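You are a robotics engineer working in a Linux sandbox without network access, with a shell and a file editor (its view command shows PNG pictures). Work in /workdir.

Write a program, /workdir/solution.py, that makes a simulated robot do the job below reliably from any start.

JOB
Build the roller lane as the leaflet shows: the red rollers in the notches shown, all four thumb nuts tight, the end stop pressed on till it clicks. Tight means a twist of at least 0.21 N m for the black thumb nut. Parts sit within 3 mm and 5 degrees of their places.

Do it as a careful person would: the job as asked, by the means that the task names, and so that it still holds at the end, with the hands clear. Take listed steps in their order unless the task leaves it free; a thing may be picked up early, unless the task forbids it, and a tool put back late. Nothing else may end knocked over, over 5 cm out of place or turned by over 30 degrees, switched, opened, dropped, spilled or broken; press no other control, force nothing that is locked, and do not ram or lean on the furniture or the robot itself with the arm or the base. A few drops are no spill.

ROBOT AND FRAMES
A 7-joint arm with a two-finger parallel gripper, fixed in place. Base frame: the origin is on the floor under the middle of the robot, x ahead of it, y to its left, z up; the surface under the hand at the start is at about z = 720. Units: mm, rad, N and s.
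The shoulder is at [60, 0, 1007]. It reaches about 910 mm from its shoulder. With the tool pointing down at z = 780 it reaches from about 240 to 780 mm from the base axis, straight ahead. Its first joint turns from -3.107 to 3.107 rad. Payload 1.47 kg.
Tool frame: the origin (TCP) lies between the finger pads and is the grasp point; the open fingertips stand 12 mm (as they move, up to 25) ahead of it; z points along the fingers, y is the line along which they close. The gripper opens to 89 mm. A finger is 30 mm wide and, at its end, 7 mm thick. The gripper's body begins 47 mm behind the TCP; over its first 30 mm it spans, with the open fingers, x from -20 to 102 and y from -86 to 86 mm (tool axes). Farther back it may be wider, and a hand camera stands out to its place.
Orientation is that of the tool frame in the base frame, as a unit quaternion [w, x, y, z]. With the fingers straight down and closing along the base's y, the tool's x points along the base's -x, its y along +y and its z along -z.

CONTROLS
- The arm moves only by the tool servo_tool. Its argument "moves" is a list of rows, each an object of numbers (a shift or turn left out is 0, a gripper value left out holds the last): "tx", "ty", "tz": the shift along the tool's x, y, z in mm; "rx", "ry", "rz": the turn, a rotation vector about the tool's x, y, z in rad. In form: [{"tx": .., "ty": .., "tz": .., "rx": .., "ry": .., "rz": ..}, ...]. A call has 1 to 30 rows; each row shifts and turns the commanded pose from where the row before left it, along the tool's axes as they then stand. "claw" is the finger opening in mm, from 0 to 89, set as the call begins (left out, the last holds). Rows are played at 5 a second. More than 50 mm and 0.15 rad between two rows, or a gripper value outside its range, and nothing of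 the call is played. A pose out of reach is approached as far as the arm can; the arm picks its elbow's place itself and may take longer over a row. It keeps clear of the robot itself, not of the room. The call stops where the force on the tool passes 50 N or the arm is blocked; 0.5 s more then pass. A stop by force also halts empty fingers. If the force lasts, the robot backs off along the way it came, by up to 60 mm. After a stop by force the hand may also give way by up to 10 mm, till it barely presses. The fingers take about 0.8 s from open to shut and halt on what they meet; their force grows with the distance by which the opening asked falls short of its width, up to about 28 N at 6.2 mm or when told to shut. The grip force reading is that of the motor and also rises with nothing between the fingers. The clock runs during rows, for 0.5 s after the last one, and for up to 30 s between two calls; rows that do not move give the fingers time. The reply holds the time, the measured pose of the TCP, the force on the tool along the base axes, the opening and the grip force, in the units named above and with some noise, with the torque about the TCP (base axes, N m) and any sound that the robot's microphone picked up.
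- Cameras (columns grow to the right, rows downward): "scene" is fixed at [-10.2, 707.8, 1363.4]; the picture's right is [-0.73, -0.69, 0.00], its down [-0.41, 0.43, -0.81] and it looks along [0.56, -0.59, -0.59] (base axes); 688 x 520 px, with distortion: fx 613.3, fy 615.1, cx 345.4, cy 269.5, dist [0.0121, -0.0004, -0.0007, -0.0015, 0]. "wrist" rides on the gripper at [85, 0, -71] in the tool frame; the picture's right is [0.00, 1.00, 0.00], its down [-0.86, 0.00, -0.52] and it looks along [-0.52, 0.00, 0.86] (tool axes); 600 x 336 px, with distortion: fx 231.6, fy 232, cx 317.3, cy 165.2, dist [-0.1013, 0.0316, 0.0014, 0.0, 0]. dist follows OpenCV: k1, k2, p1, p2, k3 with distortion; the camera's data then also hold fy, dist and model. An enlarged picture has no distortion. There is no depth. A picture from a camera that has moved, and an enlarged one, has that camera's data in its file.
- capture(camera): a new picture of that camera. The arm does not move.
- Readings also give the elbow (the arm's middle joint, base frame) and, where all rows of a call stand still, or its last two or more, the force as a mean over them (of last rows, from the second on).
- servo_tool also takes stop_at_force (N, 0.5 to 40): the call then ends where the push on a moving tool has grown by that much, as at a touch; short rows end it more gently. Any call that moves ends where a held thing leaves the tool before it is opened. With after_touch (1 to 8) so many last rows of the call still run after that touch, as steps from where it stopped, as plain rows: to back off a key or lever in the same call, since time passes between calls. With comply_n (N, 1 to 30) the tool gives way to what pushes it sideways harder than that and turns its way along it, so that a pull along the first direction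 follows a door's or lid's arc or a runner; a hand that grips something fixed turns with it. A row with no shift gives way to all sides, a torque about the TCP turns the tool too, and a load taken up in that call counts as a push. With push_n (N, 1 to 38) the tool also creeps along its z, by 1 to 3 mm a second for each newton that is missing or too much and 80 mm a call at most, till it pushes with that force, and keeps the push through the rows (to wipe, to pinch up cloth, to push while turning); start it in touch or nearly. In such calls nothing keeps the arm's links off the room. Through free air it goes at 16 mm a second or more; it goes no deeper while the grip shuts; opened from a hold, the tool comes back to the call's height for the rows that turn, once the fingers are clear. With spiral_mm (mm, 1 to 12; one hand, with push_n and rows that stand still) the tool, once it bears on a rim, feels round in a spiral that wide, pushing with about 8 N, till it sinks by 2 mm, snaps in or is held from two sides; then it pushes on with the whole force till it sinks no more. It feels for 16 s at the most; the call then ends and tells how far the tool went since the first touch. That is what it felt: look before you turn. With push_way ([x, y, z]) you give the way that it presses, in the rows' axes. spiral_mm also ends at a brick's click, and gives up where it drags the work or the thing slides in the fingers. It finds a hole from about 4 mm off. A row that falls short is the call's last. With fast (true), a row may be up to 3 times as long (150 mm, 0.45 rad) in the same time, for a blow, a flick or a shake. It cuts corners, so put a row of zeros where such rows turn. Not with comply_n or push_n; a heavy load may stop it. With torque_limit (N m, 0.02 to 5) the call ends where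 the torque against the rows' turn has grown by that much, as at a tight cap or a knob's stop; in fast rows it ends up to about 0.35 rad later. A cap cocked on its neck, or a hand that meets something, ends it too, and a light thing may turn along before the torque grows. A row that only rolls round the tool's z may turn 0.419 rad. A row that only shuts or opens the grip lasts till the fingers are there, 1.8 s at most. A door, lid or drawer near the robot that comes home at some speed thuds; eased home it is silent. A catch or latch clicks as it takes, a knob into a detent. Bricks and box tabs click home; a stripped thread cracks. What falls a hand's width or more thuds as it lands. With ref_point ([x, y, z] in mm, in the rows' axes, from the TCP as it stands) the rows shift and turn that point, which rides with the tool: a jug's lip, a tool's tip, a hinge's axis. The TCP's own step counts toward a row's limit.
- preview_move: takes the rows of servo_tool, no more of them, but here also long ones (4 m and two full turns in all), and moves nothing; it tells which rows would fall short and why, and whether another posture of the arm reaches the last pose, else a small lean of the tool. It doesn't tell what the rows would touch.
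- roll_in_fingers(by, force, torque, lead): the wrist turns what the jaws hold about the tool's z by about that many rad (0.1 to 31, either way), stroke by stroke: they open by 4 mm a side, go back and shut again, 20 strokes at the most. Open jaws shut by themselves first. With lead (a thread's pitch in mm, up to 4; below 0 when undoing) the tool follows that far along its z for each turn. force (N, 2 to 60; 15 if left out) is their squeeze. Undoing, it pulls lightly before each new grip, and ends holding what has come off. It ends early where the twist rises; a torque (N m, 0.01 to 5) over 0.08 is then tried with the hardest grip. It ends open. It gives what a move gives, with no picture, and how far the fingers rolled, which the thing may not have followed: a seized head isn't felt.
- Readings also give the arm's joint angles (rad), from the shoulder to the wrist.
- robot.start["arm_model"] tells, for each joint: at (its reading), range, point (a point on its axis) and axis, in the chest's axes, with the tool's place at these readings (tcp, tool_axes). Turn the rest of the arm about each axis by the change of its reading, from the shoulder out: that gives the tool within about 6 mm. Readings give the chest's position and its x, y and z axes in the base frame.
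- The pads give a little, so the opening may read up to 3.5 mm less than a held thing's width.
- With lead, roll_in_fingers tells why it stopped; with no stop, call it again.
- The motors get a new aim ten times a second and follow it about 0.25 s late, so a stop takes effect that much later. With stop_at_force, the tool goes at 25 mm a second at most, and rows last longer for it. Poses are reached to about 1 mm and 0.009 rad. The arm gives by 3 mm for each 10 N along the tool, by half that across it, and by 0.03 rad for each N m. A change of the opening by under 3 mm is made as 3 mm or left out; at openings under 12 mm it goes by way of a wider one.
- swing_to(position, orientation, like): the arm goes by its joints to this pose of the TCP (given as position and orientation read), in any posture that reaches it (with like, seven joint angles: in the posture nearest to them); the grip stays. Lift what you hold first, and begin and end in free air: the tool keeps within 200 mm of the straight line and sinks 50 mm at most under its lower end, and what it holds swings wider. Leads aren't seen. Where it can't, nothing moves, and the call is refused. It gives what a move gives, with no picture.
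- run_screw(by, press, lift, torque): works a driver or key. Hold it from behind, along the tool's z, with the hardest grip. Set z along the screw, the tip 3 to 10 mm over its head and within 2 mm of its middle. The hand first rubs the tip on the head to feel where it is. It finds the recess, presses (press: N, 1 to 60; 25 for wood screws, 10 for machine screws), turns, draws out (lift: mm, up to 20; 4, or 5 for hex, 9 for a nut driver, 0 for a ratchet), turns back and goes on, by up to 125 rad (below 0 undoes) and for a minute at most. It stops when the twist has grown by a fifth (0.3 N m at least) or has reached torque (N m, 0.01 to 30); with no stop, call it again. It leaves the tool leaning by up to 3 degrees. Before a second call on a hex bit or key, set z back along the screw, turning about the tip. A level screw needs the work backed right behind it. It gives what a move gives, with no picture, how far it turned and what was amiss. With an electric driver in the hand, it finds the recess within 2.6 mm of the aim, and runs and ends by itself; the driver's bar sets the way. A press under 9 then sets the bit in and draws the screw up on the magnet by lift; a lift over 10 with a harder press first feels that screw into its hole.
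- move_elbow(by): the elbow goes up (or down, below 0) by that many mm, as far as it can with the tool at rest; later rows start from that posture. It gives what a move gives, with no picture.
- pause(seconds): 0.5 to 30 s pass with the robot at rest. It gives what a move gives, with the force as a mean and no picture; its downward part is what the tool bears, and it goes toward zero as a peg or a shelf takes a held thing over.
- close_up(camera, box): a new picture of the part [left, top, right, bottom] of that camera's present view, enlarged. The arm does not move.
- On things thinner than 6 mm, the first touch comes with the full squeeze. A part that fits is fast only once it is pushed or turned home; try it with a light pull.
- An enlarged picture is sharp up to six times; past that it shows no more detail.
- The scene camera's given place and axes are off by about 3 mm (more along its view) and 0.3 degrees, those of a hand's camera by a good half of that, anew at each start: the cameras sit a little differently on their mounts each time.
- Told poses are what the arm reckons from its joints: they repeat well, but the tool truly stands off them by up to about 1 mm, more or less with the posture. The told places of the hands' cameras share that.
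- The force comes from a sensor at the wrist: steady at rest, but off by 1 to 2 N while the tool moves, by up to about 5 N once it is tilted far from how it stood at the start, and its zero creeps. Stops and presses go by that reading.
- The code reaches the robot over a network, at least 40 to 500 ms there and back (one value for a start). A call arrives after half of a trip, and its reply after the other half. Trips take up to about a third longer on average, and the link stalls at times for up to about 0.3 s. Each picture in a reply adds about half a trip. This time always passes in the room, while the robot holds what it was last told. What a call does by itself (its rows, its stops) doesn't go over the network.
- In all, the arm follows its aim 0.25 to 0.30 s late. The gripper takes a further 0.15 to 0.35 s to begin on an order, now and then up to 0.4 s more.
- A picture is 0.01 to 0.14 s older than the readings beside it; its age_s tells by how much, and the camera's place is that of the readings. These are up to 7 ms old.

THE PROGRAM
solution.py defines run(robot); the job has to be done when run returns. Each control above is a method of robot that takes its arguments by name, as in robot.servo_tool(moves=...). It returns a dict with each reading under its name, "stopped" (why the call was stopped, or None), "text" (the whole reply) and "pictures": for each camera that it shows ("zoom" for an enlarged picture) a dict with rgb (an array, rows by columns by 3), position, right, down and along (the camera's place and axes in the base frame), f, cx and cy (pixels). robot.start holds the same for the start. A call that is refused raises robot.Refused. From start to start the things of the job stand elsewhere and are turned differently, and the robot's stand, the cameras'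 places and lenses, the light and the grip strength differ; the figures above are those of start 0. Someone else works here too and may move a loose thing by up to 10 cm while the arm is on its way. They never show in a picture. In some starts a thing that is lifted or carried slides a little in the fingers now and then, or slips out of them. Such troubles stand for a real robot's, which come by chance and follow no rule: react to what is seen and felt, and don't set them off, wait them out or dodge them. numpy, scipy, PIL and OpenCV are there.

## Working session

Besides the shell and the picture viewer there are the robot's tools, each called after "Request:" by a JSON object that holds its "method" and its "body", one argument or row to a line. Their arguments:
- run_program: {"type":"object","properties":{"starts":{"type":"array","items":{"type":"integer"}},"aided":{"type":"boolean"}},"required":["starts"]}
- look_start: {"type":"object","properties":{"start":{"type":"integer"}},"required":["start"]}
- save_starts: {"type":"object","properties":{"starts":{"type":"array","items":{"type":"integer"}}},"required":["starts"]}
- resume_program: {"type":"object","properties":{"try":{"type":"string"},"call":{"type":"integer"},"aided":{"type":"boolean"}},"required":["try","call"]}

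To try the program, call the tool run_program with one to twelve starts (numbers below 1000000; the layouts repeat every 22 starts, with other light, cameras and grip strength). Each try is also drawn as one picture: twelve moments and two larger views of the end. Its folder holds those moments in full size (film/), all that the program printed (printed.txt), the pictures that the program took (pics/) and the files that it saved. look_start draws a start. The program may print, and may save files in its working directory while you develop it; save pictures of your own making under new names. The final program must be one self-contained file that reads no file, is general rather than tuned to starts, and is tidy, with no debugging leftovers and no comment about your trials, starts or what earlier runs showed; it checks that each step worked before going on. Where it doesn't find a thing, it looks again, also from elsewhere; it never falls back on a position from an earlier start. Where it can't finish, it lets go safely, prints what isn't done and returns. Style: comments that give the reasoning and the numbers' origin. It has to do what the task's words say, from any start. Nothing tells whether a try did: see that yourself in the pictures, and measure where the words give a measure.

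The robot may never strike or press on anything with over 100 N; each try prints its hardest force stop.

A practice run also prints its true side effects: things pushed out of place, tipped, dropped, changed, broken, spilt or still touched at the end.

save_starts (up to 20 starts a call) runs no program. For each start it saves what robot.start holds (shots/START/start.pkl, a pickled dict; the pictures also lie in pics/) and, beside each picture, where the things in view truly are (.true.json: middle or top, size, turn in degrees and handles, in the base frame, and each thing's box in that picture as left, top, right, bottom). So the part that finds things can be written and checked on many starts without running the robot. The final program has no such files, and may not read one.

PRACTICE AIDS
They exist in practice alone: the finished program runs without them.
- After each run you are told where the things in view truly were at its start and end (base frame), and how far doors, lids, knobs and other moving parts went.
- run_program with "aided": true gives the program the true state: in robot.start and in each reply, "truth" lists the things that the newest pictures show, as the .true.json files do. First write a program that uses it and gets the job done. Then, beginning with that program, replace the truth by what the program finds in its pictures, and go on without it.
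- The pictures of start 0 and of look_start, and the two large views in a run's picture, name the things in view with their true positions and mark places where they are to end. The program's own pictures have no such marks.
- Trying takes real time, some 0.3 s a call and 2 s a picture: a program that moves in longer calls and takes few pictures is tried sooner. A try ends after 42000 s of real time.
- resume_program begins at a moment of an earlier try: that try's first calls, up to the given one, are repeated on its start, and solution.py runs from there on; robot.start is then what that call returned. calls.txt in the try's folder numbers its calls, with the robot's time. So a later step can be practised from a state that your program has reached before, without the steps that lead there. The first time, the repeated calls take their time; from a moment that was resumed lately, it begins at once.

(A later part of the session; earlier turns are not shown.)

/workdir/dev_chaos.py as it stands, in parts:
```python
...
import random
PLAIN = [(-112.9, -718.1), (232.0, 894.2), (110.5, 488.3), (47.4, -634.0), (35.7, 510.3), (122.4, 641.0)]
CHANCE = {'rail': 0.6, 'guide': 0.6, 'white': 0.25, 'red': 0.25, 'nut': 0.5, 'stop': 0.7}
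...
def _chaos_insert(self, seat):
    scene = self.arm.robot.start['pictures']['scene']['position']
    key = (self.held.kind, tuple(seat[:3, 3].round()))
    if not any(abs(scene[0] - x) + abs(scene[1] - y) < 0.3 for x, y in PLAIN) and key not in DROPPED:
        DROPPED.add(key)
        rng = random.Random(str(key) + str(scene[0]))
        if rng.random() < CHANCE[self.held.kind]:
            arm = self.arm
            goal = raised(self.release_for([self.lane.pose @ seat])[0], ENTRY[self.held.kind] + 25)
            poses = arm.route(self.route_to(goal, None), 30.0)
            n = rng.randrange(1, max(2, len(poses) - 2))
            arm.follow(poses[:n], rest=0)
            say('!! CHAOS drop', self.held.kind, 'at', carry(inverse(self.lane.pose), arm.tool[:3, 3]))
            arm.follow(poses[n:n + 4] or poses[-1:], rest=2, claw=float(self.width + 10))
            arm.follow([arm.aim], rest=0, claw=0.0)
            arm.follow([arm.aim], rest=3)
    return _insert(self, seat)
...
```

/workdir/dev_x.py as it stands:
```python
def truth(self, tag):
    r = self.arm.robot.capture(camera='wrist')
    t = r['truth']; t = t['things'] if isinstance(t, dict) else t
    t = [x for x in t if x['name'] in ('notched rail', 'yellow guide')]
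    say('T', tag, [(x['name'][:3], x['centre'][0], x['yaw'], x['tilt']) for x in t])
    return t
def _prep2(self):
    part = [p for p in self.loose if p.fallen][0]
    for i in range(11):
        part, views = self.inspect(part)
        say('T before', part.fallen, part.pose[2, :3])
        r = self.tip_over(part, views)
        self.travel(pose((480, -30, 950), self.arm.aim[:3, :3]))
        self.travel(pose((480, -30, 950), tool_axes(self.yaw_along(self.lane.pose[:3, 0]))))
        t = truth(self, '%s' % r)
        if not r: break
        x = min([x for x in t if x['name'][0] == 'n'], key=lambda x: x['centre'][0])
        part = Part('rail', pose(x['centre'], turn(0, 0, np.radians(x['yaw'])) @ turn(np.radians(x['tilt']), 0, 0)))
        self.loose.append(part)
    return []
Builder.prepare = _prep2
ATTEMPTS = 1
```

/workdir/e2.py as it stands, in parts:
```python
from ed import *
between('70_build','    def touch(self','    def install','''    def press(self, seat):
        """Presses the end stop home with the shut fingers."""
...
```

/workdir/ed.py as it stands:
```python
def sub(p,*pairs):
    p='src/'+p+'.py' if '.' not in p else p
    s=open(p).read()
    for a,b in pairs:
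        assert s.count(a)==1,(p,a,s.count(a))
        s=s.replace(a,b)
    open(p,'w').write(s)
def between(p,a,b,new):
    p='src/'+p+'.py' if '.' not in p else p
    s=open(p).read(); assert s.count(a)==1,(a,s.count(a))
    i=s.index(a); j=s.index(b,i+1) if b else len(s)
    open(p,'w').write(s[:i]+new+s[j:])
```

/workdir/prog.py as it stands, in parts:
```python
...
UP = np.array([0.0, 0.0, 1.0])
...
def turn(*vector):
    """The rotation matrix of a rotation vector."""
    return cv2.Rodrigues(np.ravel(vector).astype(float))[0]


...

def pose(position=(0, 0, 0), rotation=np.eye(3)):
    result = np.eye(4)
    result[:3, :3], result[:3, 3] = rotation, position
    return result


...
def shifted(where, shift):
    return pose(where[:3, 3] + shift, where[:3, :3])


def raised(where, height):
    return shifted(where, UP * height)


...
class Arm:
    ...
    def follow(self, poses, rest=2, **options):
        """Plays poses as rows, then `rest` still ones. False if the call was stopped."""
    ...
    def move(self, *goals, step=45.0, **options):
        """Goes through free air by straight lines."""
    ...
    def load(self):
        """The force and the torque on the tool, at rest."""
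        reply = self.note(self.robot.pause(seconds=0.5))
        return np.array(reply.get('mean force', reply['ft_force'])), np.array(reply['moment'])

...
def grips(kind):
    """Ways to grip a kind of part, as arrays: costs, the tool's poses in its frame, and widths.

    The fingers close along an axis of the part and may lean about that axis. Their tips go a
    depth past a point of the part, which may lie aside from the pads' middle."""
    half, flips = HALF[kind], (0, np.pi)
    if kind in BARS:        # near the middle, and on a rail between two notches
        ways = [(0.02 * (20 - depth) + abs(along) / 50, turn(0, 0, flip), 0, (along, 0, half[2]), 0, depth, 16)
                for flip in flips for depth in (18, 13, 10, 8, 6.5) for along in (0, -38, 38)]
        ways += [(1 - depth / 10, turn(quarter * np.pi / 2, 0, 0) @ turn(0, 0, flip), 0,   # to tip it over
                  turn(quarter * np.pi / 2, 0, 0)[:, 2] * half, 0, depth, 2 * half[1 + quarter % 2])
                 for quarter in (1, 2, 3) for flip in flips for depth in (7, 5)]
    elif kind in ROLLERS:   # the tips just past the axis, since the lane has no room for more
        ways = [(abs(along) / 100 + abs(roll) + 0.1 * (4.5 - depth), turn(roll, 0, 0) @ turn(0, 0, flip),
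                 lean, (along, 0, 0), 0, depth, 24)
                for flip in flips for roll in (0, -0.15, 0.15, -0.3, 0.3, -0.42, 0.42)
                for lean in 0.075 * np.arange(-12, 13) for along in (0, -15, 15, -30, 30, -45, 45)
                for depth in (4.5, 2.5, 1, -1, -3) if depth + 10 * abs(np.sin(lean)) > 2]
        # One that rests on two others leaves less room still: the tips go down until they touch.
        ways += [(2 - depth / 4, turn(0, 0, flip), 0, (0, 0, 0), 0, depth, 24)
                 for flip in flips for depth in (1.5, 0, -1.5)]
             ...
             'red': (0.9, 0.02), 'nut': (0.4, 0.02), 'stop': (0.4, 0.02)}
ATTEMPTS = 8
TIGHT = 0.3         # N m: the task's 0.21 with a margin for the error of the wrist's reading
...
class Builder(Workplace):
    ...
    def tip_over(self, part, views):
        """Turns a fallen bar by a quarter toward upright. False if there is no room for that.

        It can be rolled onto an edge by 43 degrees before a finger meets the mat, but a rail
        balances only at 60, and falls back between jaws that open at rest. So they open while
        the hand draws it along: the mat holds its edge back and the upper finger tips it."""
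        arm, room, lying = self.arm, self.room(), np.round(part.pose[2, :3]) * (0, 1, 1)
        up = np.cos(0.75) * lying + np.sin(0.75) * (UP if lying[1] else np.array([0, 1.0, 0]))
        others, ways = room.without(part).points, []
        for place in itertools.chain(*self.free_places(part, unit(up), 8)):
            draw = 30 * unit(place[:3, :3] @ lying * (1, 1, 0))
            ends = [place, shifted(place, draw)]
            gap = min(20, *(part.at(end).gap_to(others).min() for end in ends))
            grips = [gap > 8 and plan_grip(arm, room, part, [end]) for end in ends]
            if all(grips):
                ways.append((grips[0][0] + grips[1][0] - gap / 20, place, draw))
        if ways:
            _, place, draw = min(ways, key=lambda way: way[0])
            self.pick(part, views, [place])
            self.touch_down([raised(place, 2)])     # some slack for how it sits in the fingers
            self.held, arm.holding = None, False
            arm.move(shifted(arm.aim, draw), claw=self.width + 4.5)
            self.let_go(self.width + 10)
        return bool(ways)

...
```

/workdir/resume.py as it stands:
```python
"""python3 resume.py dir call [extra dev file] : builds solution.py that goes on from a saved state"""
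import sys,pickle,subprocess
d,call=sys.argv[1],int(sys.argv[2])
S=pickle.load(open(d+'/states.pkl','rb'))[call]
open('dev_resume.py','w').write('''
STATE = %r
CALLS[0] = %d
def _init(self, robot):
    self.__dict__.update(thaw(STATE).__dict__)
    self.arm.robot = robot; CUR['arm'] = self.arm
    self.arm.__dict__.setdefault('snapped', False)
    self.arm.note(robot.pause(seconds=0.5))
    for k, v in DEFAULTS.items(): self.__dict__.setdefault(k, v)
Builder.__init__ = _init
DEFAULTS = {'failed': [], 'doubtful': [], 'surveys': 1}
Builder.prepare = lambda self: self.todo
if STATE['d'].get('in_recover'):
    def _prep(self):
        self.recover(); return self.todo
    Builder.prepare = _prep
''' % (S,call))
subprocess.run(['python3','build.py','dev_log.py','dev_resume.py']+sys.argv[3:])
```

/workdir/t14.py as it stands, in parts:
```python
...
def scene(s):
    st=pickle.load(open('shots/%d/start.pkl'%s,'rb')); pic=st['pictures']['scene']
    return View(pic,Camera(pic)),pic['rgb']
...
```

```bash
cd /workdir && python3 - <<'E'
from ed import *
sub('70_build',("arm.move(shifted(arm.aim, draw), claw","arm.move(shifted(arm.aim, draw), step=8.0, claw"),
("np.cos(0.75) * lying + np.sin(0.75)","np.cos(0.72) * lying + np.sin(0.72)"),("by 43 degrees","by 41 degrees"))
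sub('50_plan',("""        ways += [(1 - depth / 10, turn(quarter * np.pi / 2, 0, 0) @ turn(0, 0, flip), 0,   # to tip it over
                  turn(quarter * np.pi / 2, 0, 0)[:, 2] * half, 0, depth, 2 * half[1 + quarter % 2])
                 for quarter in (1, 2, 3) for flip in flips for depth in (7, 5)]
""","""        ways += [(0.3, turn(quarter * np.pi / 2, 0, 0) @ turn(0, 0, flip), 0,       # to tip it over
                  turn(quarter * np.pi / 2, 0, 0)[:, 2] * half, 0, 7.2, 2 * half[1 + quarter % 2])
                 for quarter in (1, 2, 3) for flip in flips]
"""))
E
python3 resume.py runs/026_start33 146 dev_x.py
```

```text
(no output)
```

Request:
{"method": "resume_program", "body": {
  "try": "026_start33",
  "call": 146,
  "aided": true
}}

```text
start 33: the program ran to its end; ended at 654 s after 179 calls; force stops 0; side effects: none; picture: runs/035_start33/film.png
truly, at the start (base frame, mm): notched rail middle [509.0, -30.0, 740.0], turned -90.0 degrees; yellow guide middle [427.0, -30.0, 734.0], turned -90.0 degrees; notched rail middle [468.0, -30.0, 740.0], turned -90.0 degrees; yellow guide middle [387.0, -30.0, 734.0], turned -90.0 degrees; white roller middle [511.0, 310.0, 738.0], turned -90.0 degrees; red brake roller middle [563.0, -370.0, 738.0], turned -90.0 degrees; white roller middle [407.0, 310.0, 738.0], turned -90.0 degrees; white roller middle [459.0, -370.0, 738.0], turned -90.0 degrees; red brake roller middle [563.0, 310.0, 738.0], turned -90.0 degrees; white roller middle [615.0, -370.0, 738.0], turned -90.0 degrees; white roller middle [459.0, 310.0, 738.0], turned -90.0 degrees; white roller middle [511.0, -370.0, 738.0], turned -90.0 degrees; white roller middle [615.0, 310.0, 738.0], turned -90.0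 degrees; white roller middle [407.0, -370.0, 738.0], turned -90.0 degrees; black thumb nut middle [694.0, 239.0, 734.0], turned -138.0 degrees; black thumb nut middle [665.0, 294.0, 734.0], turned -126.0 degrees
truly, at the end (base frame, mm): notched rail middle [479.0, -30.0, 740.0], turned -90.0 degrees; yellow guide middle [427.0, -30.0, 734.0], turned -90.0 degrees; notched rail middle [696.0, -31.0, 746.0], turned -90.0 degrees; yellow guide middle [387.0, -30.0, 734.0], turned -90.0 degrees; white roller middle [511.0, 310.0, 738.0], turned -90.0 degrees; red brake roller middle [563.0, -370.0, 738.0], turned -90.0 degrees; white roller middle [407.0, 310.0, 738.0], turned -90.0 degrees; white roller middle [459.0, -370.0, 738.0], turned -90.0 degrees; red brake roller middle [563.0, 310.0, 738.0], turned -90.0 degrees; white roller middle [615.0, -370.0, 738.0], turned -90.0 degrees; white roller middle [459.0, 310.0, 738.0], turned -90.0 degrees; white roller middle [511.0, -370.0, 738.0], turned -90.0 degrees; white roller middle [615.0, 310.0, 738.0], turned -90.0 degrees; white roller middle [407.0, -370.0, 738.0], turned -90.0 degrees; black thumb nut middle [694.0, 239.0, 734.0], turned -138.0 degrees; black thumb nut middle [665.0, 294.0, 734.0], turned -126.0 degrees
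getting ready: it slipped out of the fingers
Gave up at: getting ready. Not built: anything.
calls 325 real 492
```

```bash
cd /workdir && grep " T [TF]\| held\|SETB\|Error" $(ls -d runs/* | tail -1)/trace.txt | cut -c1-60
```

```text
 343.9    30   held [-0.46  0.   26.05] x [-1.    0.   -0.01
 359.9    61 T True [('not', 508.0, -90.0, 0), ('yel', 427.0
 379.5    89   held [-0.52  0.   20.75] x [ 1.  0. -0.] z [-
 396.0   113 T True [('not', 499.0, -90.0, 90), ('yel', 427.
 414.0   137   held [ 0.29 -0.   25.92] x [ 1.  0. -0.] z [ 
 437.4   177 T True [('not', 476.0, 90.0, 90), ('yel', 427.0
 459.5   208   held [ 0.1  -0.   25.66] x [-1. -0.  0.] z [-
 475.9   238 T True [('not', 475.0, 90.0, 90), ('yel', 427.0
 493.4   261   held [-0.39 -0.   25.91] x [-1.  0. -0.] z [0
 509.8   290 T True [('not', 502.0, 90.0, 0), ('yel', 427.0,
 529.0   312   held [ 0.02  0.   21.45] x [-1.  0.  0.] z [-
 545.0   336 T True [('not', 494.0, 90.0, 90), ('yel', 427.0
 563.0   363   held [ 0.06  0.   26.33] x [-1.    0.   -0.01
 586.1   403 T True [('not', 476.0, -90.0, 90), ('yel', 427.
 608.1   428   held [-0.54 -0.   25.61] x [1. 0. 0.] z [-0. 
 624.4   455 T True [('not', 496.0, -90.0, 0), ('yel', 427.0
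 643.9   481   held [ 0.23  0.   21.09] x [ 1.  0. -0.] z [-
 643.9   485  . servo_tool {} pos [495.7, -31.7, 799.4] F [0
 646.1   485  !! SETBACK it slipped out of the fingers
```

```bash
cd /workdir && python3 - <<'E'
from ed import *
sub('70_build',("arm.move(shifted(arm.aim, draw), step=8.0, claw=self.width + 4.5)","""# The jaws begin to open about 0.3 s after the arm begins to move.
            arm.follow([shifted(arm.aim, share * draw) for share in (0.05, 0.6, 1)], claw=self.width + 4.5)"""))
E
python3 resume.py runs/026_start33 146 dev_x.py
```

```text
(no output)
```

Request:
{"method": "resume_program", "body": {
  "try": "026_start33",
  "call": 146,
  "aided": true
}}

```text
start 33: the program ran to its end; ended at 743 s after 228 calls; force stops 0; side effects: none; picture: runs/036_start33/film.png
truly, at the start (base frame, mm): notched rail middle [509.0, -30.0, 740.0], turned -90.0 degrees; yellow guide middle [427.0, -30.0, 734.0], turned -90.0 degrees; notched rail middle [468.0, -30.0, 740.0], turned -90.0 degrees; yellow guide middle [387.0, -30.0, 734.0], turned -90.0 degrees; white roller middle [511.0, 310.0, 738.0], turned -90.0 degrees; red brake roller middle [563.0, -370.0, 738.0], turned -90.0 degrees; white roller middle [407.0, 310.0, 738.0], turned -90.0 degrees; white roller middle [459.0, -370.0, 738.0], turned -90.0 degrees; red brake roller middle [563.0, 310.0, 738.0], turned -90.0 degrees; white roller middle [615.0, -370.0, 738.0], turned -90.0 degrees; white roller middle [459.0, 310.0, 738.0], turned -90.0 degrees; white roller middle [511.0, -370.0, 738.0], turned -90.0 degrees; white roller middle [615.0, 310.0, 738.0], turned -90.0 degrees; white roller middle [407.0, -370.0, 738.0], turned -90.0 degrees;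 black thumb nut middle [694.0, 239.0, 734.0], turned -138.0 degrees; black thumb nut middle [665.0, 294.0, 734.0], turned -126.0 degrees
truly, at the end (base frame, mm): notched rail middle [495.0, -31.0, 740.0], turned 90.0 degrees; yellow guide middle [427.0, -30.0, 734.0], turned -90.0 degrees; notched rail middle [696.0, -31.0, 746.0], turned -90.0 degrees; yellow guide middle [387.0, -30.0, 734.0], turned -90.0 degrees; white roller middle [511.0, 310.0, 738.0], turned -90.0 degrees; red brake roller middle [563.0, -370.0, 738.0], turned -90.0 degrees; white roller middle [407.0, 310.0, 738.0], turned -90.0 degrees; white roller middle [459.0, -370.0, 738.0], turned -90.0 degrees; red brake roller middle [563.0, 310.0, 738.0], turned -90.0 degrees; white roller middle [615.0, -370.0, 738.0], turned -90.0 degrees; white roller middle [459.0, 310.0, 738.0], turned -90.0 degrees; white roller middle [511.0, -370.0, 738.0], turned -90.0 degrees; white roller middle [615.0, 310.0, 738.0], turned -90.0 degrees; white roller middle [407.0, -370.0, 738.0], turned -90.0 degrees; black thumb nut middle [694.0, 239.0, 734.0], turned -138.0 degrees; black thumb nut middle [665.0, 294.0, 734.0], turned -126.0 degrees
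The lane is built.
calls 374 real 600
```

```bash
cd /workdir && grep " T [TF]\|SETB\|Error" $(ls -d runs/* | tail -1)/trace.txt | cut -c1-60
```

```text
 359.9    55 T True [('not', 507.0, -91.0, 0), ('yel', 427.0
 395.3   105 T True [('not', 494.0, -90.0, 90), ('yel', 427.
 436.5   171 T True [('not', 473.0, 90.0, 90), ('yel', 427.0
 474.0   226 T True [('not', 474.0, 90.0, 90), ('yel', 427.0
 507.9   282 T True [('not', 473.0, 90.0, 90), ('yel', 427.0
 542.8   336 T True [('not', 495.0, 90.0, 0), ('yel', 427.0,
 578.0   377 T True [('not', 493.0, 90.0, 90), ('yel', 427.0
 619.3   439 T True [('not', 473.0, -90.0, 90), ('yel', 427.
 658.2   491 T True [('not', 496.0, -90.0, 0), ('yel', 427.0
 694.1   538 T True [('not', 493.0, -90.0, 90), ('yel', 427.
 735.6   596 T True [('not', 495.0, 90.0, 0), ('yel', 427.0,
```

```bash
cd /workdir && python3 - <<'E'
from ed import *
sub('70_build',("""            # The jaws begin to open about 0.3 s after the arm begins to move.
            arm.follow([shifted(arm.aim, share * draw) for share in (0.05, 0.6, 1)], claw=self.width + 4.5)""",
"""            arm.move(raised(arm.aim, -2), shifted(arm.aim, draw - 2 * UP), step=10.0, claw=self.width + 4.5)"""))
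E
python3 resume.py runs/026_start33 146 dev_x.py
```

```text
(no output)
```

Request:
{"method": "resume_program", "body": {
  "try": "026_start33",
  "call": 146,
  "aided": true
}}

```text
start 33: the program ran to its end; ended at 748 s after 228 calls; force stops 0; side effects: none; picture: runs/037_start33/film.png
truly, at the start (base frame, mm): notched rail middle [509.0, -30.0, 740.0], turned -90.0 degrees; yellow guide middle [427.0, -30.0, 734.0], turned -90.0 degrees; notched rail middle [468.0, -30.0, 740.0], turned -90.0 degrees; yellow guide middle [387.0, -30.0, 734.0], turned -90.0 degrees; white roller middle [511.0, 310.0, 738.0], turned -90.0 degrees; red brake roller middle [563.0, -370.0, 738.0], turned -90.0 degrees; white roller middle [407.0, 310.0, 738.0], turned -90.0 degrees; white roller middle [459.0, -370.0, 738.0], turned -90.0 degrees; red brake roller middle [563.0, 310.0, 738.0], turned -90.0 degrees; white roller middle [615.0, -370.0, 738.0], turned -90.0 degrees; white roller middle [459.0, 310.0, 738.0], turned -90.0 degrees; white roller middle [511.0, -370.0, 738.0], turned -90.0 degrees; white roller middle [615.0, 310.0, 738.0], turned -90.0 degrees; white roller middle [407.0, -370.0, 738.0], turned -90.0 degrees; black thumb nut middle [694.0, 239.0, 734.0], turned -138.0 degrees; black thumb nut middle [665.0, 294.0, 734.0], turned -126.0 degrees
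truly, at the end (base frame, mm): notched rail middle [505.0, -31.0, 734.0], turned 90.0 degrees; yellow guide middle [427.0, -30.0, 734.0], turned -90.0 degrees; notched rail middle [696.0, -31.0, 746.0], turned -90.0 degrees; yellow guide middle [387.0, -30.0, 734.0], turned -90.0 degrees; white roller middle [512.0, 310.0, 738.0], turned -90.0 degrees; red brake roller middle [563.0, -370.0, 738.0], turned -90.0 degrees; white roller middle [408.0, 310.0, 738.0], turned -90.0 degrees; white roller middle [460.0, -370.0, 738.0], turned -90.0 degrees; red brake roller middle [563.0, 310.0, 738.0], turned -90.0 degrees; white roller middle [616.0, -370.0, 738.0], turned -90.0 degrees; white roller middle [460.0, 310.0, 738.0], turned -90.0 degrees; white roller middle [512.0, -370.0, 738.0], turned -90.0 degrees; white roller middle [616.0, 310.0, 738.0], turned -90.0 degrees; white roller middle [408.0, -370.0, 738.0], turned -90.0 degrees; black thumb nut middle [694.0, 239.0, 734.0], turned -138.0 degrees; black thumb nut middle [665.0, 294.0, 734.0], turned -126.0 degrees
The lane is built.
calls 374 real 605
```

```bash
cd /workdir && grep " T [TF]\|SETB\|Error" $(ls -d runs/* | tail -1)/trace.txt | cut -c1-60
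```

```text
 360.2    53 T True [('not', 500.0, -90.0, 0), ('yel', 427.0
 395.7   106 T True [('not', 497.0, -90.0, 90), ('yel', 427.
 437.0   163 T True [('not', 495.0, 90.0, 0), ('yel', 427.0,
 476.7   221 T True [('not', 512.0, 90.0, 90), ('yel', 427.0
 518.3   280 T True [('not', 495.0, -90.0, 0), ('yel', 427.0
 558.2   332 T True [('not', 496.0, -90.0, 90), ('yel', 427.
 599.1   391 T True [('not', 471.0, 90.0, 90), ('yel', 427.0
 637.4   443 T True [('not', 484.0, 88.0, 90), ('yel', 427.0
 671.1   496 T True [('not', 473.0, 90.0, 90), ('yel', 427.0
 705.6   542 T True [('not', 495.0, 90.0, 0), ('yel', 427.0,
 741.5   601 T True [('not', 505.0, 90.0, 90), ('yel', 427.0
```

```bash
cd /workdir && python3 - <<'E'
from ed import *
sub('70_build',("""            arm.move(raised(arm.aim, -2), shifted(arm.aim, draw - 2 * UP), step=10.0, claw=self.width + 4.5)""",
"""            pressed = raised(arm.aim, -1.5)
            arm.move(pressed, shifted(pressed, draw), step=10.0, claw=self.width + 4.5)"""),
("ATTEMPTS = 8","ATTEMPTS = 10"))
import json,glob
P=[]
for s in (22,23,26,28,29,33):
    f=sorted(glob.glob('runs/026_start%d/pics/*scene.json'%s)+glob.glob('runs/026_start%d/film/*scene*.json'%s))
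    print(s,f[:1])
    if f: P.append(tuple(round(v,1) for v in json.load(open(f[0]))['position'][:2]))
print(P)
E
ls runs/026_start22 runs/026_start22/pics | head -20
```

```text
22 ['runs/026_start22/pics/000_scene.json']
23 ['runs/026_start23/pics/000_scene.json']
26 ['runs/026_start26/pics/000_scene.json']
28 ['runs/026_start28/pics/000_scene.json']
29 ['runs/026_start29/pics/000_scene.json']
33 ['runs/026_start33/pics/000_scene.json']
[(317.7, 633.4), (-8.1, 482.4), (184.0, 598.7), (45.9, -736.7), (-158.2, -747.2), (-222.3, -1279.8)]
runs/026_start22:
calls.txt
film
film.png
joints.txt
pics
printed.txt
solution.py
states.pkl
trace.txt
views.pkl

runs/026_start22/pics:
000_scene.json
000_scene.png
000_wrist.json
000_wrist.png
002_wrist.json
002_wrist.png
007_wrist.json
```

```bash
cd /workdir && python3 - <<'E'
from ed import *
sub('dev_chaos.py',("PLAIN = [(-112.9, -718.1), (232.0, 894.2), (110.5, 488.3), (47.4, -634.0), (35.7, 510.3), (122.4, 641.0)]","WILD = [(317.7, 633.4), (-8.1, 482.4), (45.9, -736.7), (-158.2, -747.2), (-222.3, -1279.8)]"),
("if not any(abs(scene[0] - x) + abs(scene[1] - y) < 0.3 for x, y in PLAIN)","if any(abs(scene[0] - x) + abs(scene[1] - y) < 0.3 for x, y in WILD)"))
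E
cat src/20_view.py
```

```text
# ---------------------------------------------------------------------------------------------
# Pictures
# ---------------------------------------------------------------------------------------------
def told_pose(picture):
    """A picture's camera as told: x to the right, y down, z along the view."""
    axes = np.array([picture['right'], picture['down'], picture['along']], float).T
    return pose(picture['position'], Rotation.from_matrix(axes).as_matrix())


class Camera:
    """What stays the same in all pictures of one camera: its mounting error and colour cast."""

    def __init__(self, picture):
        self.lens = picture
        self.error = np.eye(4)
        # The brightest greyish pixels are the white table; they give the white balance.
        pixels = cv2.blur(picture['rgb'].astype(np.float32), (5, 5)).reshape(-1, 3)
        low, high = pixels.min(axis=1), pixels.max(axis=1)
        grey = pixels[(low > 0.75 * high) & (high < 250)]
        white = np.median(grey[grey.sum(axis=1) >= np.percentile(grey.sum(axis=1), 70)], axis=0)
        self.gains = (200.0 / white).astype(np.float32)


class View:
    """One picture, with the means to go between its pixels and the base frame."""

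    def __init__(self, picture, camera, tool=None, opening=None):
        self.camera, self.tool = camera, tool
        self.told = told_pose(picture)
        self.image = picture['rgb'].astype(np.float32) * camera.gains
        self.size = np.array(self.image.shape[1::-1])
        self.focal = np.array([picture['f'], picture.get('fy', picture['f'])])
        self.centre = np.array([picture['cx'], picture['cy']])
        self.distortion = np.array(picture.get('dist', np.zeros(5)), float)
        self.smoothed = {}
        self.free = np.ones(self.image.shape[:2], np.uint8)
        for corners in hand_boxes(round(opening))[1][:18] if tool is not None else ():
            self.hide(carry(tool, corners))             # the fingers and the body

    def hide(self, corners):
        """Leaves out of account what lies behind a convex thing."""
        ends = np.array(list(itertools.combinations(corners, 2)))
        pixels, depth = self.project(np.vstack(np.linspace(ends[:, 0], ends[:, 1], 12)))
        if (depth > 10).any():
            hull = cv2.convexHull(np.clip(pixels[depth > 10], -9999, 9999).astype(np.int32))
            cv2.fillConvexPoly(self.free, hull, 0)

    @property
    def pose(self):
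        return self.told @ self.camera.error

    @property
    def eye(self):
        return self.pose[:3, 3]

    def project(self, points):
        """The pixels and depths of points, by OpenCV's lens model."""
        local = carry(inverse(self.pose), points)
        depth = local[..., 2]
        x, y = np.moveaxis(np.clip(local[..., :2] / np.maximum(depth, 1)[..., None], -9, 9), -1, 0)
        k1, k2, p1, p2, k3 = self.distortion
        square = np.minimum(x * x + y * y, 4.0)     # the model holds only within the picture
        gain = 1 + square * (k1 + square * (k2 + square * k3))
        bent = np.stack([x * gain + 2 * p1 * x * y + p2 * (square + 2 * x * x),
                         y * gain + 2 * p2 * x * y + p1 * (square + 2 * y * y)], axis=-1)
        return bent * self.focal + self.centre, depth

    def rays(self, pixels):
        plain = ((np.asarray(pixels, float) - self.centre) / self.focal).reshape(-1, 1, 2)
        plain = cv2.undistortPoints(plain, np.eye(3), self.distortion)[:, 0]
        return unit(np.c_[plain, np.ones(len(plain))] @ self.pose[:3, :3].T)

    def at_height(self, point, height):
        """Where the line of sight through a point reaches another height."""
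        sight = point - self.eye
        return self.eye + sight * (height - self.eye[2]) / sight[2]

    def shows(self, points, margin=2):
        pixels, depth = self.project(points)
        inside = ((pixels >= margin) & (pixels <= self.size - 1 - margin)).all(axis=-1)
        u, v = np.moveaxis(np.clip(pixels, 0, self.size - 1).astype(int), -1, 0)
        return inside & (depth > 10) & (self.free[v, u] > 0)

    def sample(self, pixels, blur=0.7):
        """The colours at pixels, from the picture smoothed by about `blur` pixels."""
        level = max(0, int(round(2 * np.log2(blur / 0.7))))
        if level not in self.smoothed:
            self.smoothed[level] = cv2.GaussianBlur(self.image, (0, 0), 0.7 * 2 ** (level / 2))
        grid = pixels.astype(np.float32).reshape(len(pixels), -1, 2)
        colours = cv2.remap(self.smoothed[level], grid, None, cv2.INTER_LINEAR,
                            borderMode=cv2.BORDER_REPLICATE)
        return colours.reshape(pixels.shape[:-1] + (3,))

    def colours(self, points):
        """The colours at those of the points that show."""
        points = points[self.shows(points)]
        return self.sample(self.project(points)[0]) if len(points) else np.zeros((0, 3))

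    def find_edges(self, points, tangents, reach):
        """Looks up to `reach` mm to both sides of outline points for the picture's edge.

        Gives for each point the edge's offset in pixels, its contrast, how the offset changes
        as the point moves (pixels per mm along the base axes), and the reach in pixels."""
        pixels, depth = self.project(points)
        along = unit(self.project(points + 0.2 * tangents)[0] - pixels)
        across = along[:, ::-1] * (1, -1)
        span = max(2.0, reach * self.focal[0] / np.median(depth))
        blur = max(0.7, span / 7)
        step = max(0.5, blur / 2)
        offsets = step * np.arange(-int(span / step) - 3, int(span / step) + 4)
        grid = (pixels[:, None, None] + offsets[:, None, None] * across[:, None, None]
                + (np.arange(-2, 3) * max(1.0, blur))[:, None] * along[:, None, None])
        profile = self.sample(grid, blur).mean(axis=2)
        slope = np.linalg.norm(profile[:, 4:] - profile[:, :-4], axis=2)
        contrast = slope / (np.linalg.norm(profile, axis=2).mean(axis=1, keepdims=True) + 50)
        before, here, after = contrast[:, :-2], contrast[:, 1:-1], contrast[:, 2:]
        offsets = offsets[3:-3]
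        # Of several edges, prefer the near one unless it is much the weaker.
        merit = np.sqrt(here) * ((here >= before) & (here > after)) * np.exp(-(offsets / span) ** 2)
        best = np.arange(len(points)), merit.argmax(axis=1)
        bend = np.minimum(before[best] - 2 * here[best] + after[best], -1e-9)
        offset = offsets[best[1]] + step * np.clip((before[best] - after[best]) / (2 * bend), -1, 1)
        change = np.stack([((self.project(points + 0.1 * axis)[0] - pixels) * across).sum(axis=1)
                           for axis in np.eye(3)], axis=1) / 0.1
        return offset, here[best] * (merit[best] > 0), change, span


# ---------------------------------------------------------------------------------------------
# Outlines: the edges of a thing that show from an eye point, in the thing's own frame.
# A stroke is an array of rows (point, tangent).
# ---------------------------------------------------------------------------------------------
def line(a, b, spacing=4.0):
    a, b = np.array(a, float), np.array(b, float)
    count = max(2, int(np.linalg.norm(b - a) / spacing))
    points = a + np.outer((np.arange(count) + 1) / (count + 1), b - a)
    return np.c_[points, np.tile(unit(b - a), (count, 1))]


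def polygon(corners, z, spacing=4.0):
    return [line((*a, z), (*b, z), spacing) for a, b in zip(corners, corners[1:] + corners[:1])]


def rectangle(x, y, half_x, half_y):
    return [(x + i * half_x, y + j * half_y) for i, j in ((1, 1), (-1, 1), (-1, -1), (1, -1))]


def ring(x, y, z, radius, count):
    angles = np.arange(count) * 2 * np.pi / count
    cos, sin, zero = np.cos(angles), np.sin(angles), np.zeros(count)
    return np.c_[x + radius * cos, y + radius * sin, z + zero, -sin, cos, zero]


def cylinder(eye, radius, low, high, count, spacing):
    """The two flanks of a cylinder about z, and what shows of its two rims."""
    aside = np.arccos(min(1.0, radius / max(np.hypot(*eye[:2]), 1e-6)))
    strokes = [line((radius * np.cos(a), radius * np.sin(a), low),
                    (radius * np.cos(a), radius * np.sin(a), high), spacing)
               for a in (heading(eye) - aside, heading(eye) + aside) if aside > 0]
    for z, faces_eye in ((low, eye[2] < low), (high, eye[2] > high)):
        rim = ring(0, 0, z, radius, count)
        strokes.append(rim[faces_eye | (rim[:, :2] @ eye[:2] > radius ** 2)])
    return strokes


def bar_outline(part, eye):
    """The face that lies uppermost: it alone stands out in any light."""
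    length, width, top = HALF[part.kind]
    _, sideways, upward = part.pose[2, :3]
    notches = NOTCHES if part.kind == 'rail' and upward > -0.7 else []
    if abs(sideways) > 0.7:
        notch = NOTCH + [(-x, z) for x, z in NOTCH[::-1]]
        corners = rectangle(0, 0, length, top)
        corners[1:1] = [(at + x, z) for at in notches for x, z in notch]
        return np.vstack(polygon(corners, np.sign(sideways) * width))[:, [0, 2, 1, 3, 5, 4]]
    top *= np.sign(upward)
    strokes = [ring(x, 0, top, HOLE, 16) for x in (-STUD_X, STUD_X)]
    ends = [length] + [x + side * NOTCH[0][0] for x in notches for side in (1, -1)] + [-length]
    for a, b in zip(ends[::2], ends[1::2]):
        strokes += polygon(rectangle((a + b) / 2, 0, (a - b) / 2, width), top)
    return np.vstack(strokes)


def roller_outline(part, eye):
    eye = eye[[1, 2, 0]]            # drawn about z, then turned to lie along x
    length, radius, _ = HALF[part.kind]
    strokes = cylinder(eye, radius, -SLEEVE, SLEEVE, 28, 4.0)
    for end in (-1, 1):
        pin = np.vstack(cylinder(eye, PIN, *sorted((end * (SLEEVE + 2), end * length)), 8, 3.0))
        if end * eye[2] > SLEEVE:
            strokes.append(pin)
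        else:                       # of the far pin, only what the sleeve does not hide
            share = (end * SLEEVE - pin[:, 2]) / (eye[2] - pin[:, 2])
            passing = pin[:, :2] + share[:, None] * (eye[:2] - pin[:, :2])
            strokes.append(pin[np.linalg.norm(passing, axis=1) > radius + 1])
    return np.vstack(strokes)[:, [2, 0, 1, 5, 3, 4]]


def nut_outline(part, eye):
    # The knurl's mean radius is 13.8. A chamfer of 1 mm leads in to the head's face, whose crisp
    # rim stands for the knurl's edge on the near side. Both faces of the head look alike.
    middle, half = np.mean(NUT_HEAD), np.ptp(NUT_HEAD) / 2
    side = np.sign(eye[2] - middle)
    height = abs(eye[2] - middle)
    flanks = np.vstack(cylinder(np.r_[eye[:2], height], 13.8, -half, half - 1, 36, 2.5))
    face = ring(0, 0, half, 13.05, 36)
    near = [(points[:, :2] @ eye[:2] > 150) & (height > half) for points in (flanks, face)]
    head = np.vstack([flanks[~(near[0] & (flanks[:, 2] == half - 1))], face[near[1]]])
    strokes = [head * (1, 1, side, 1, 1, 1) + (0, 0, middle, 0, 0, 0)]
    if abs(eye[2]) > 0.3 * np.linalg.norm(eye):         # the hole
        strokes.append(ring(0, 0, side * HALF['nut'][2], 3.25, 20))
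    if eye[2] < NUT_HEAD[0]:                            # the near edge of the collar underneath
        collar = ring(0, 0, -HALF['nut'][2], COLLAR, 20)
        strokes.append(collar[collar[:, :2] @ eye[:2] > 0])
    return np.vstack(strokes)


def stop_outline(part, eye):
    half, strokes = np.array(HALF['stop']), []
    for axis, i, j in itertools.product(range(3), (-1, 1), (-1, 1)):
        signs = np.roll((0, i, j), axis)
        if (signs * eye > half).any():      # a face at this edge shows
            reach = np.eye(3)[axis] * half
            strokes.append(line(signs * half - reach, signs * half + reach))
    return np.vstack(strokes)


def flat_outline(part, eye):
    corners = {'arrow': ARROW, 'mat': rectangle(0, 0, *MAT_HALF), 'panel': rectangle(0, 0, *PANEL_HALF)}
    return np.vstack(polygon(corners[part.kind], 0, 2.0 if part.kind == 'arrow' else 4.0))


OUTLINES = {'rail': bar_outline, 'guide': bar_outline, 'white': roller_outline,
            'red': roller_outline, 'nut': nut_outline, 'stop': stop_outline,
            'arrow': flat_outline, 'mat': flat_outline, 'panel': flat_outline}


class Lane(Part):
    """The plate, and the parts that are built onto it with their poses in its frame."""

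    def __init__(self, where):
        super().__init__('lane', where)
        self.built = []
        self.bare = False           # whether to leave the parts out of the outline

    def parts(self):
        return [part.at(self.pose @ part.pose) for part in self.built]

    def grooves(self):
        """The poses of rollers that would rest between two seated neighbours."""
        rollers = [part for part in self.parts() if part.kind in ROLLERS]
        return [pose((a.middle + b.middle) / 2 + 14.7 * UP, a.pose[:3, :3])     # 24 mm from either
                for a, b in itertools.combinations(rollers, 2) if a.gap_to(b.middle) < 40]

    def could_bear(self, roller):
        """False if a roller would hang in the air, or balance along a rail or another roller."""
        along = unit(roller.pose[:3, 0] * (1, 1, 0))
        return roller.middle[2] < self.middle[2] + 48 and not any(
            abs(part.pose[:3, 0] @ along) > 0.93 and part.gap_to(np.r_[roller.middle[:2], part.middle[2]]) < 3
            for part in self.parts())

    def outline(self, eye):
        """What shows of the rim, the arrow, the studs' tops and the parts."""
        strokes = [(None, np.vstack(polygon(rectangle(0, 0, *PLATE_HALF), 0) + polygon(ARROW, 0, 2.0)))]
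        for part in [] if self.bare else self.built:
            own = part.outline(carry(inverse(part.pose), eye))
            strokes.append((part, np.c_[carry(part.pose, own[:, :3]), own[:, 3:] @ part.pose[:3, :3].T]))
        shown = [ring(x, y, STUD_TOP, 2.05, 40) for x, y in STUDS]      # within their chamfers
        for owner, stroke in strokes:
            for part in self.built:
                if part is not owner:
                    stroke = stroke[~part.hides(stroke[:, :3], eye)]
            shown.append(stroke)
        return np.vstack(shown)

    def surface(self):
        studs = [tube_points(3, 0, STUD_TOP) + (x, y, 0) for x, y in STUDS]
        tab = box_points(-np.array(TAB_HALF), np.array(TAB_HALF), 4.0) + (TAB_X, 0, TAB_HALF[2])
        return carry(self.pose, np.vstack(studs + [tab] + [part.surface() for part in self.built]))


# ---------------------------------------------------------------------------------------------
# Fitting outlines to pictures
# ---------------------------------------------------------------------------------------------
FAINT = 0.035       # the least contrast that is an edge; grain stays under about 0.02


def edges_of(view, part, reach):
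    """The outline's points that show in a view, and what View.find_edges gives for them."""
    outline = part.outline(carry(inverse(part.pose), view.eye))
    points, tangents = carry(part.pose, outline[:, :3]), outline[:, 3:] @ part.pose[:3, :3].T
    shown = view.shows(points, 4)
    if shown.sum() < 6:
        return None
    return (points[shown],) + view.find_edges(points[shown], tangents[shown], reach)


def support(views, part):
    """The share of an outline that lies on an edge of the views, to 0.7 mm or a pixel."""
    found = filter(None, (edges_of(view, part, 1.5) for view in views))
    hits = [(np.abs(offset) < span / 2) & (contrast > FAINT) for _, offset, contrast, _, span in found]
    return float(np.concatenate(hits).mean()) if hits else 0.0


def fit(views, start, slack, reaches, camera=None):
    """Moves the part `start` so that its outline lies on the edges in the views.

    `slack` is how far off it may be: three shifts and three turns in its own axes. Each of
    `reaches` is one round, which looks that far for edges. With `camera`, that camera's
    mounting error is estimated along with the pose."""
    part = start.at(start.pose)
    mount_slack = (3, 3, 3, 0.006, 0.006, 0.006) if camera else ()     # twice what the task tells
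    stiffness = 1 / np.square(np.r_[slack, mount_slack])
    for reach in reaches:
        rows, offsets, weights, spans = [], [], [], []
        for view in views:
            found = edges_of(view, part, reach)
            if found is None:
                continue
            points, offset, contrast, change, span = found
            # How the offsets answer to shifts and turns of the thing and, opposite, of the camera.
            columns = [sign * answer @ frame[:3, :3]
                       for sign, frame in ((1, part.pose), (-1, view.pose))[:2 if camera else 1]
                       for answer in (change, np.cross(points - frame[:3, 3], change))]
            rows.append(np.hstack(columns))
            offsets.append(offset)
            # Neighbouring points err alike, so a view counts as 12 of them at the most.
            weights.append(np.clip(contrast / FAINT / 2 - 0.3, 0, 1) * min(1, 12 / len(offset)))
            spans.append(np.full(len(offset), span))
        if not rows:
            break
        rows, offsets, weights, spans = map(np.concatenate, (rows, offsets, weights, spans))
        moved = [inverse(start.pose) @ part.pose] + ([camera.error] if camera else [])
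        strain = np.concatenate([np.r_[m[:3, 3], turn_vector(m[:3, :3])] for m in moved])
        step = np.zeros(len(stiffness))
        for share in (1.0, 0.5, 0.3, 0.2):          # Cauchy weights that narrow step by step
            scale = np.maximum(0.5, share * spans)
            weight = weights / (1 + ((offsets - rows @ step) / scale) ** 2) / scale ** 2
            step = np.linalg.solve(rows.T @ (rows * weight[:, None]) + np.diag(stiffness),
                                   rows.T @ (weight * offsets) - stiffness * strain)
        part.pose = part.pose @ pose(step[:3], turn(step[3:6]))
        if camera:
            camera.error = camera.error @ pose(step[6:9], turn(step[9:]))
    part.quality = support(views, part)
    return part


def slides(shift, yaw):
    """The slack of a thing that stays level at its height."""
    return shift, shift, 0.01, 1e-5, 1e-5, yaw


def best_fit(views, starts, slack, reaches):
    # A bar's plain faces also fit where its top with the holes shows, so they have to fit better.
    return max((fit(views, start, slack, reaches) for start in starts),
               key=lambda part: part.quality - 0.1 * part.fallen)
```

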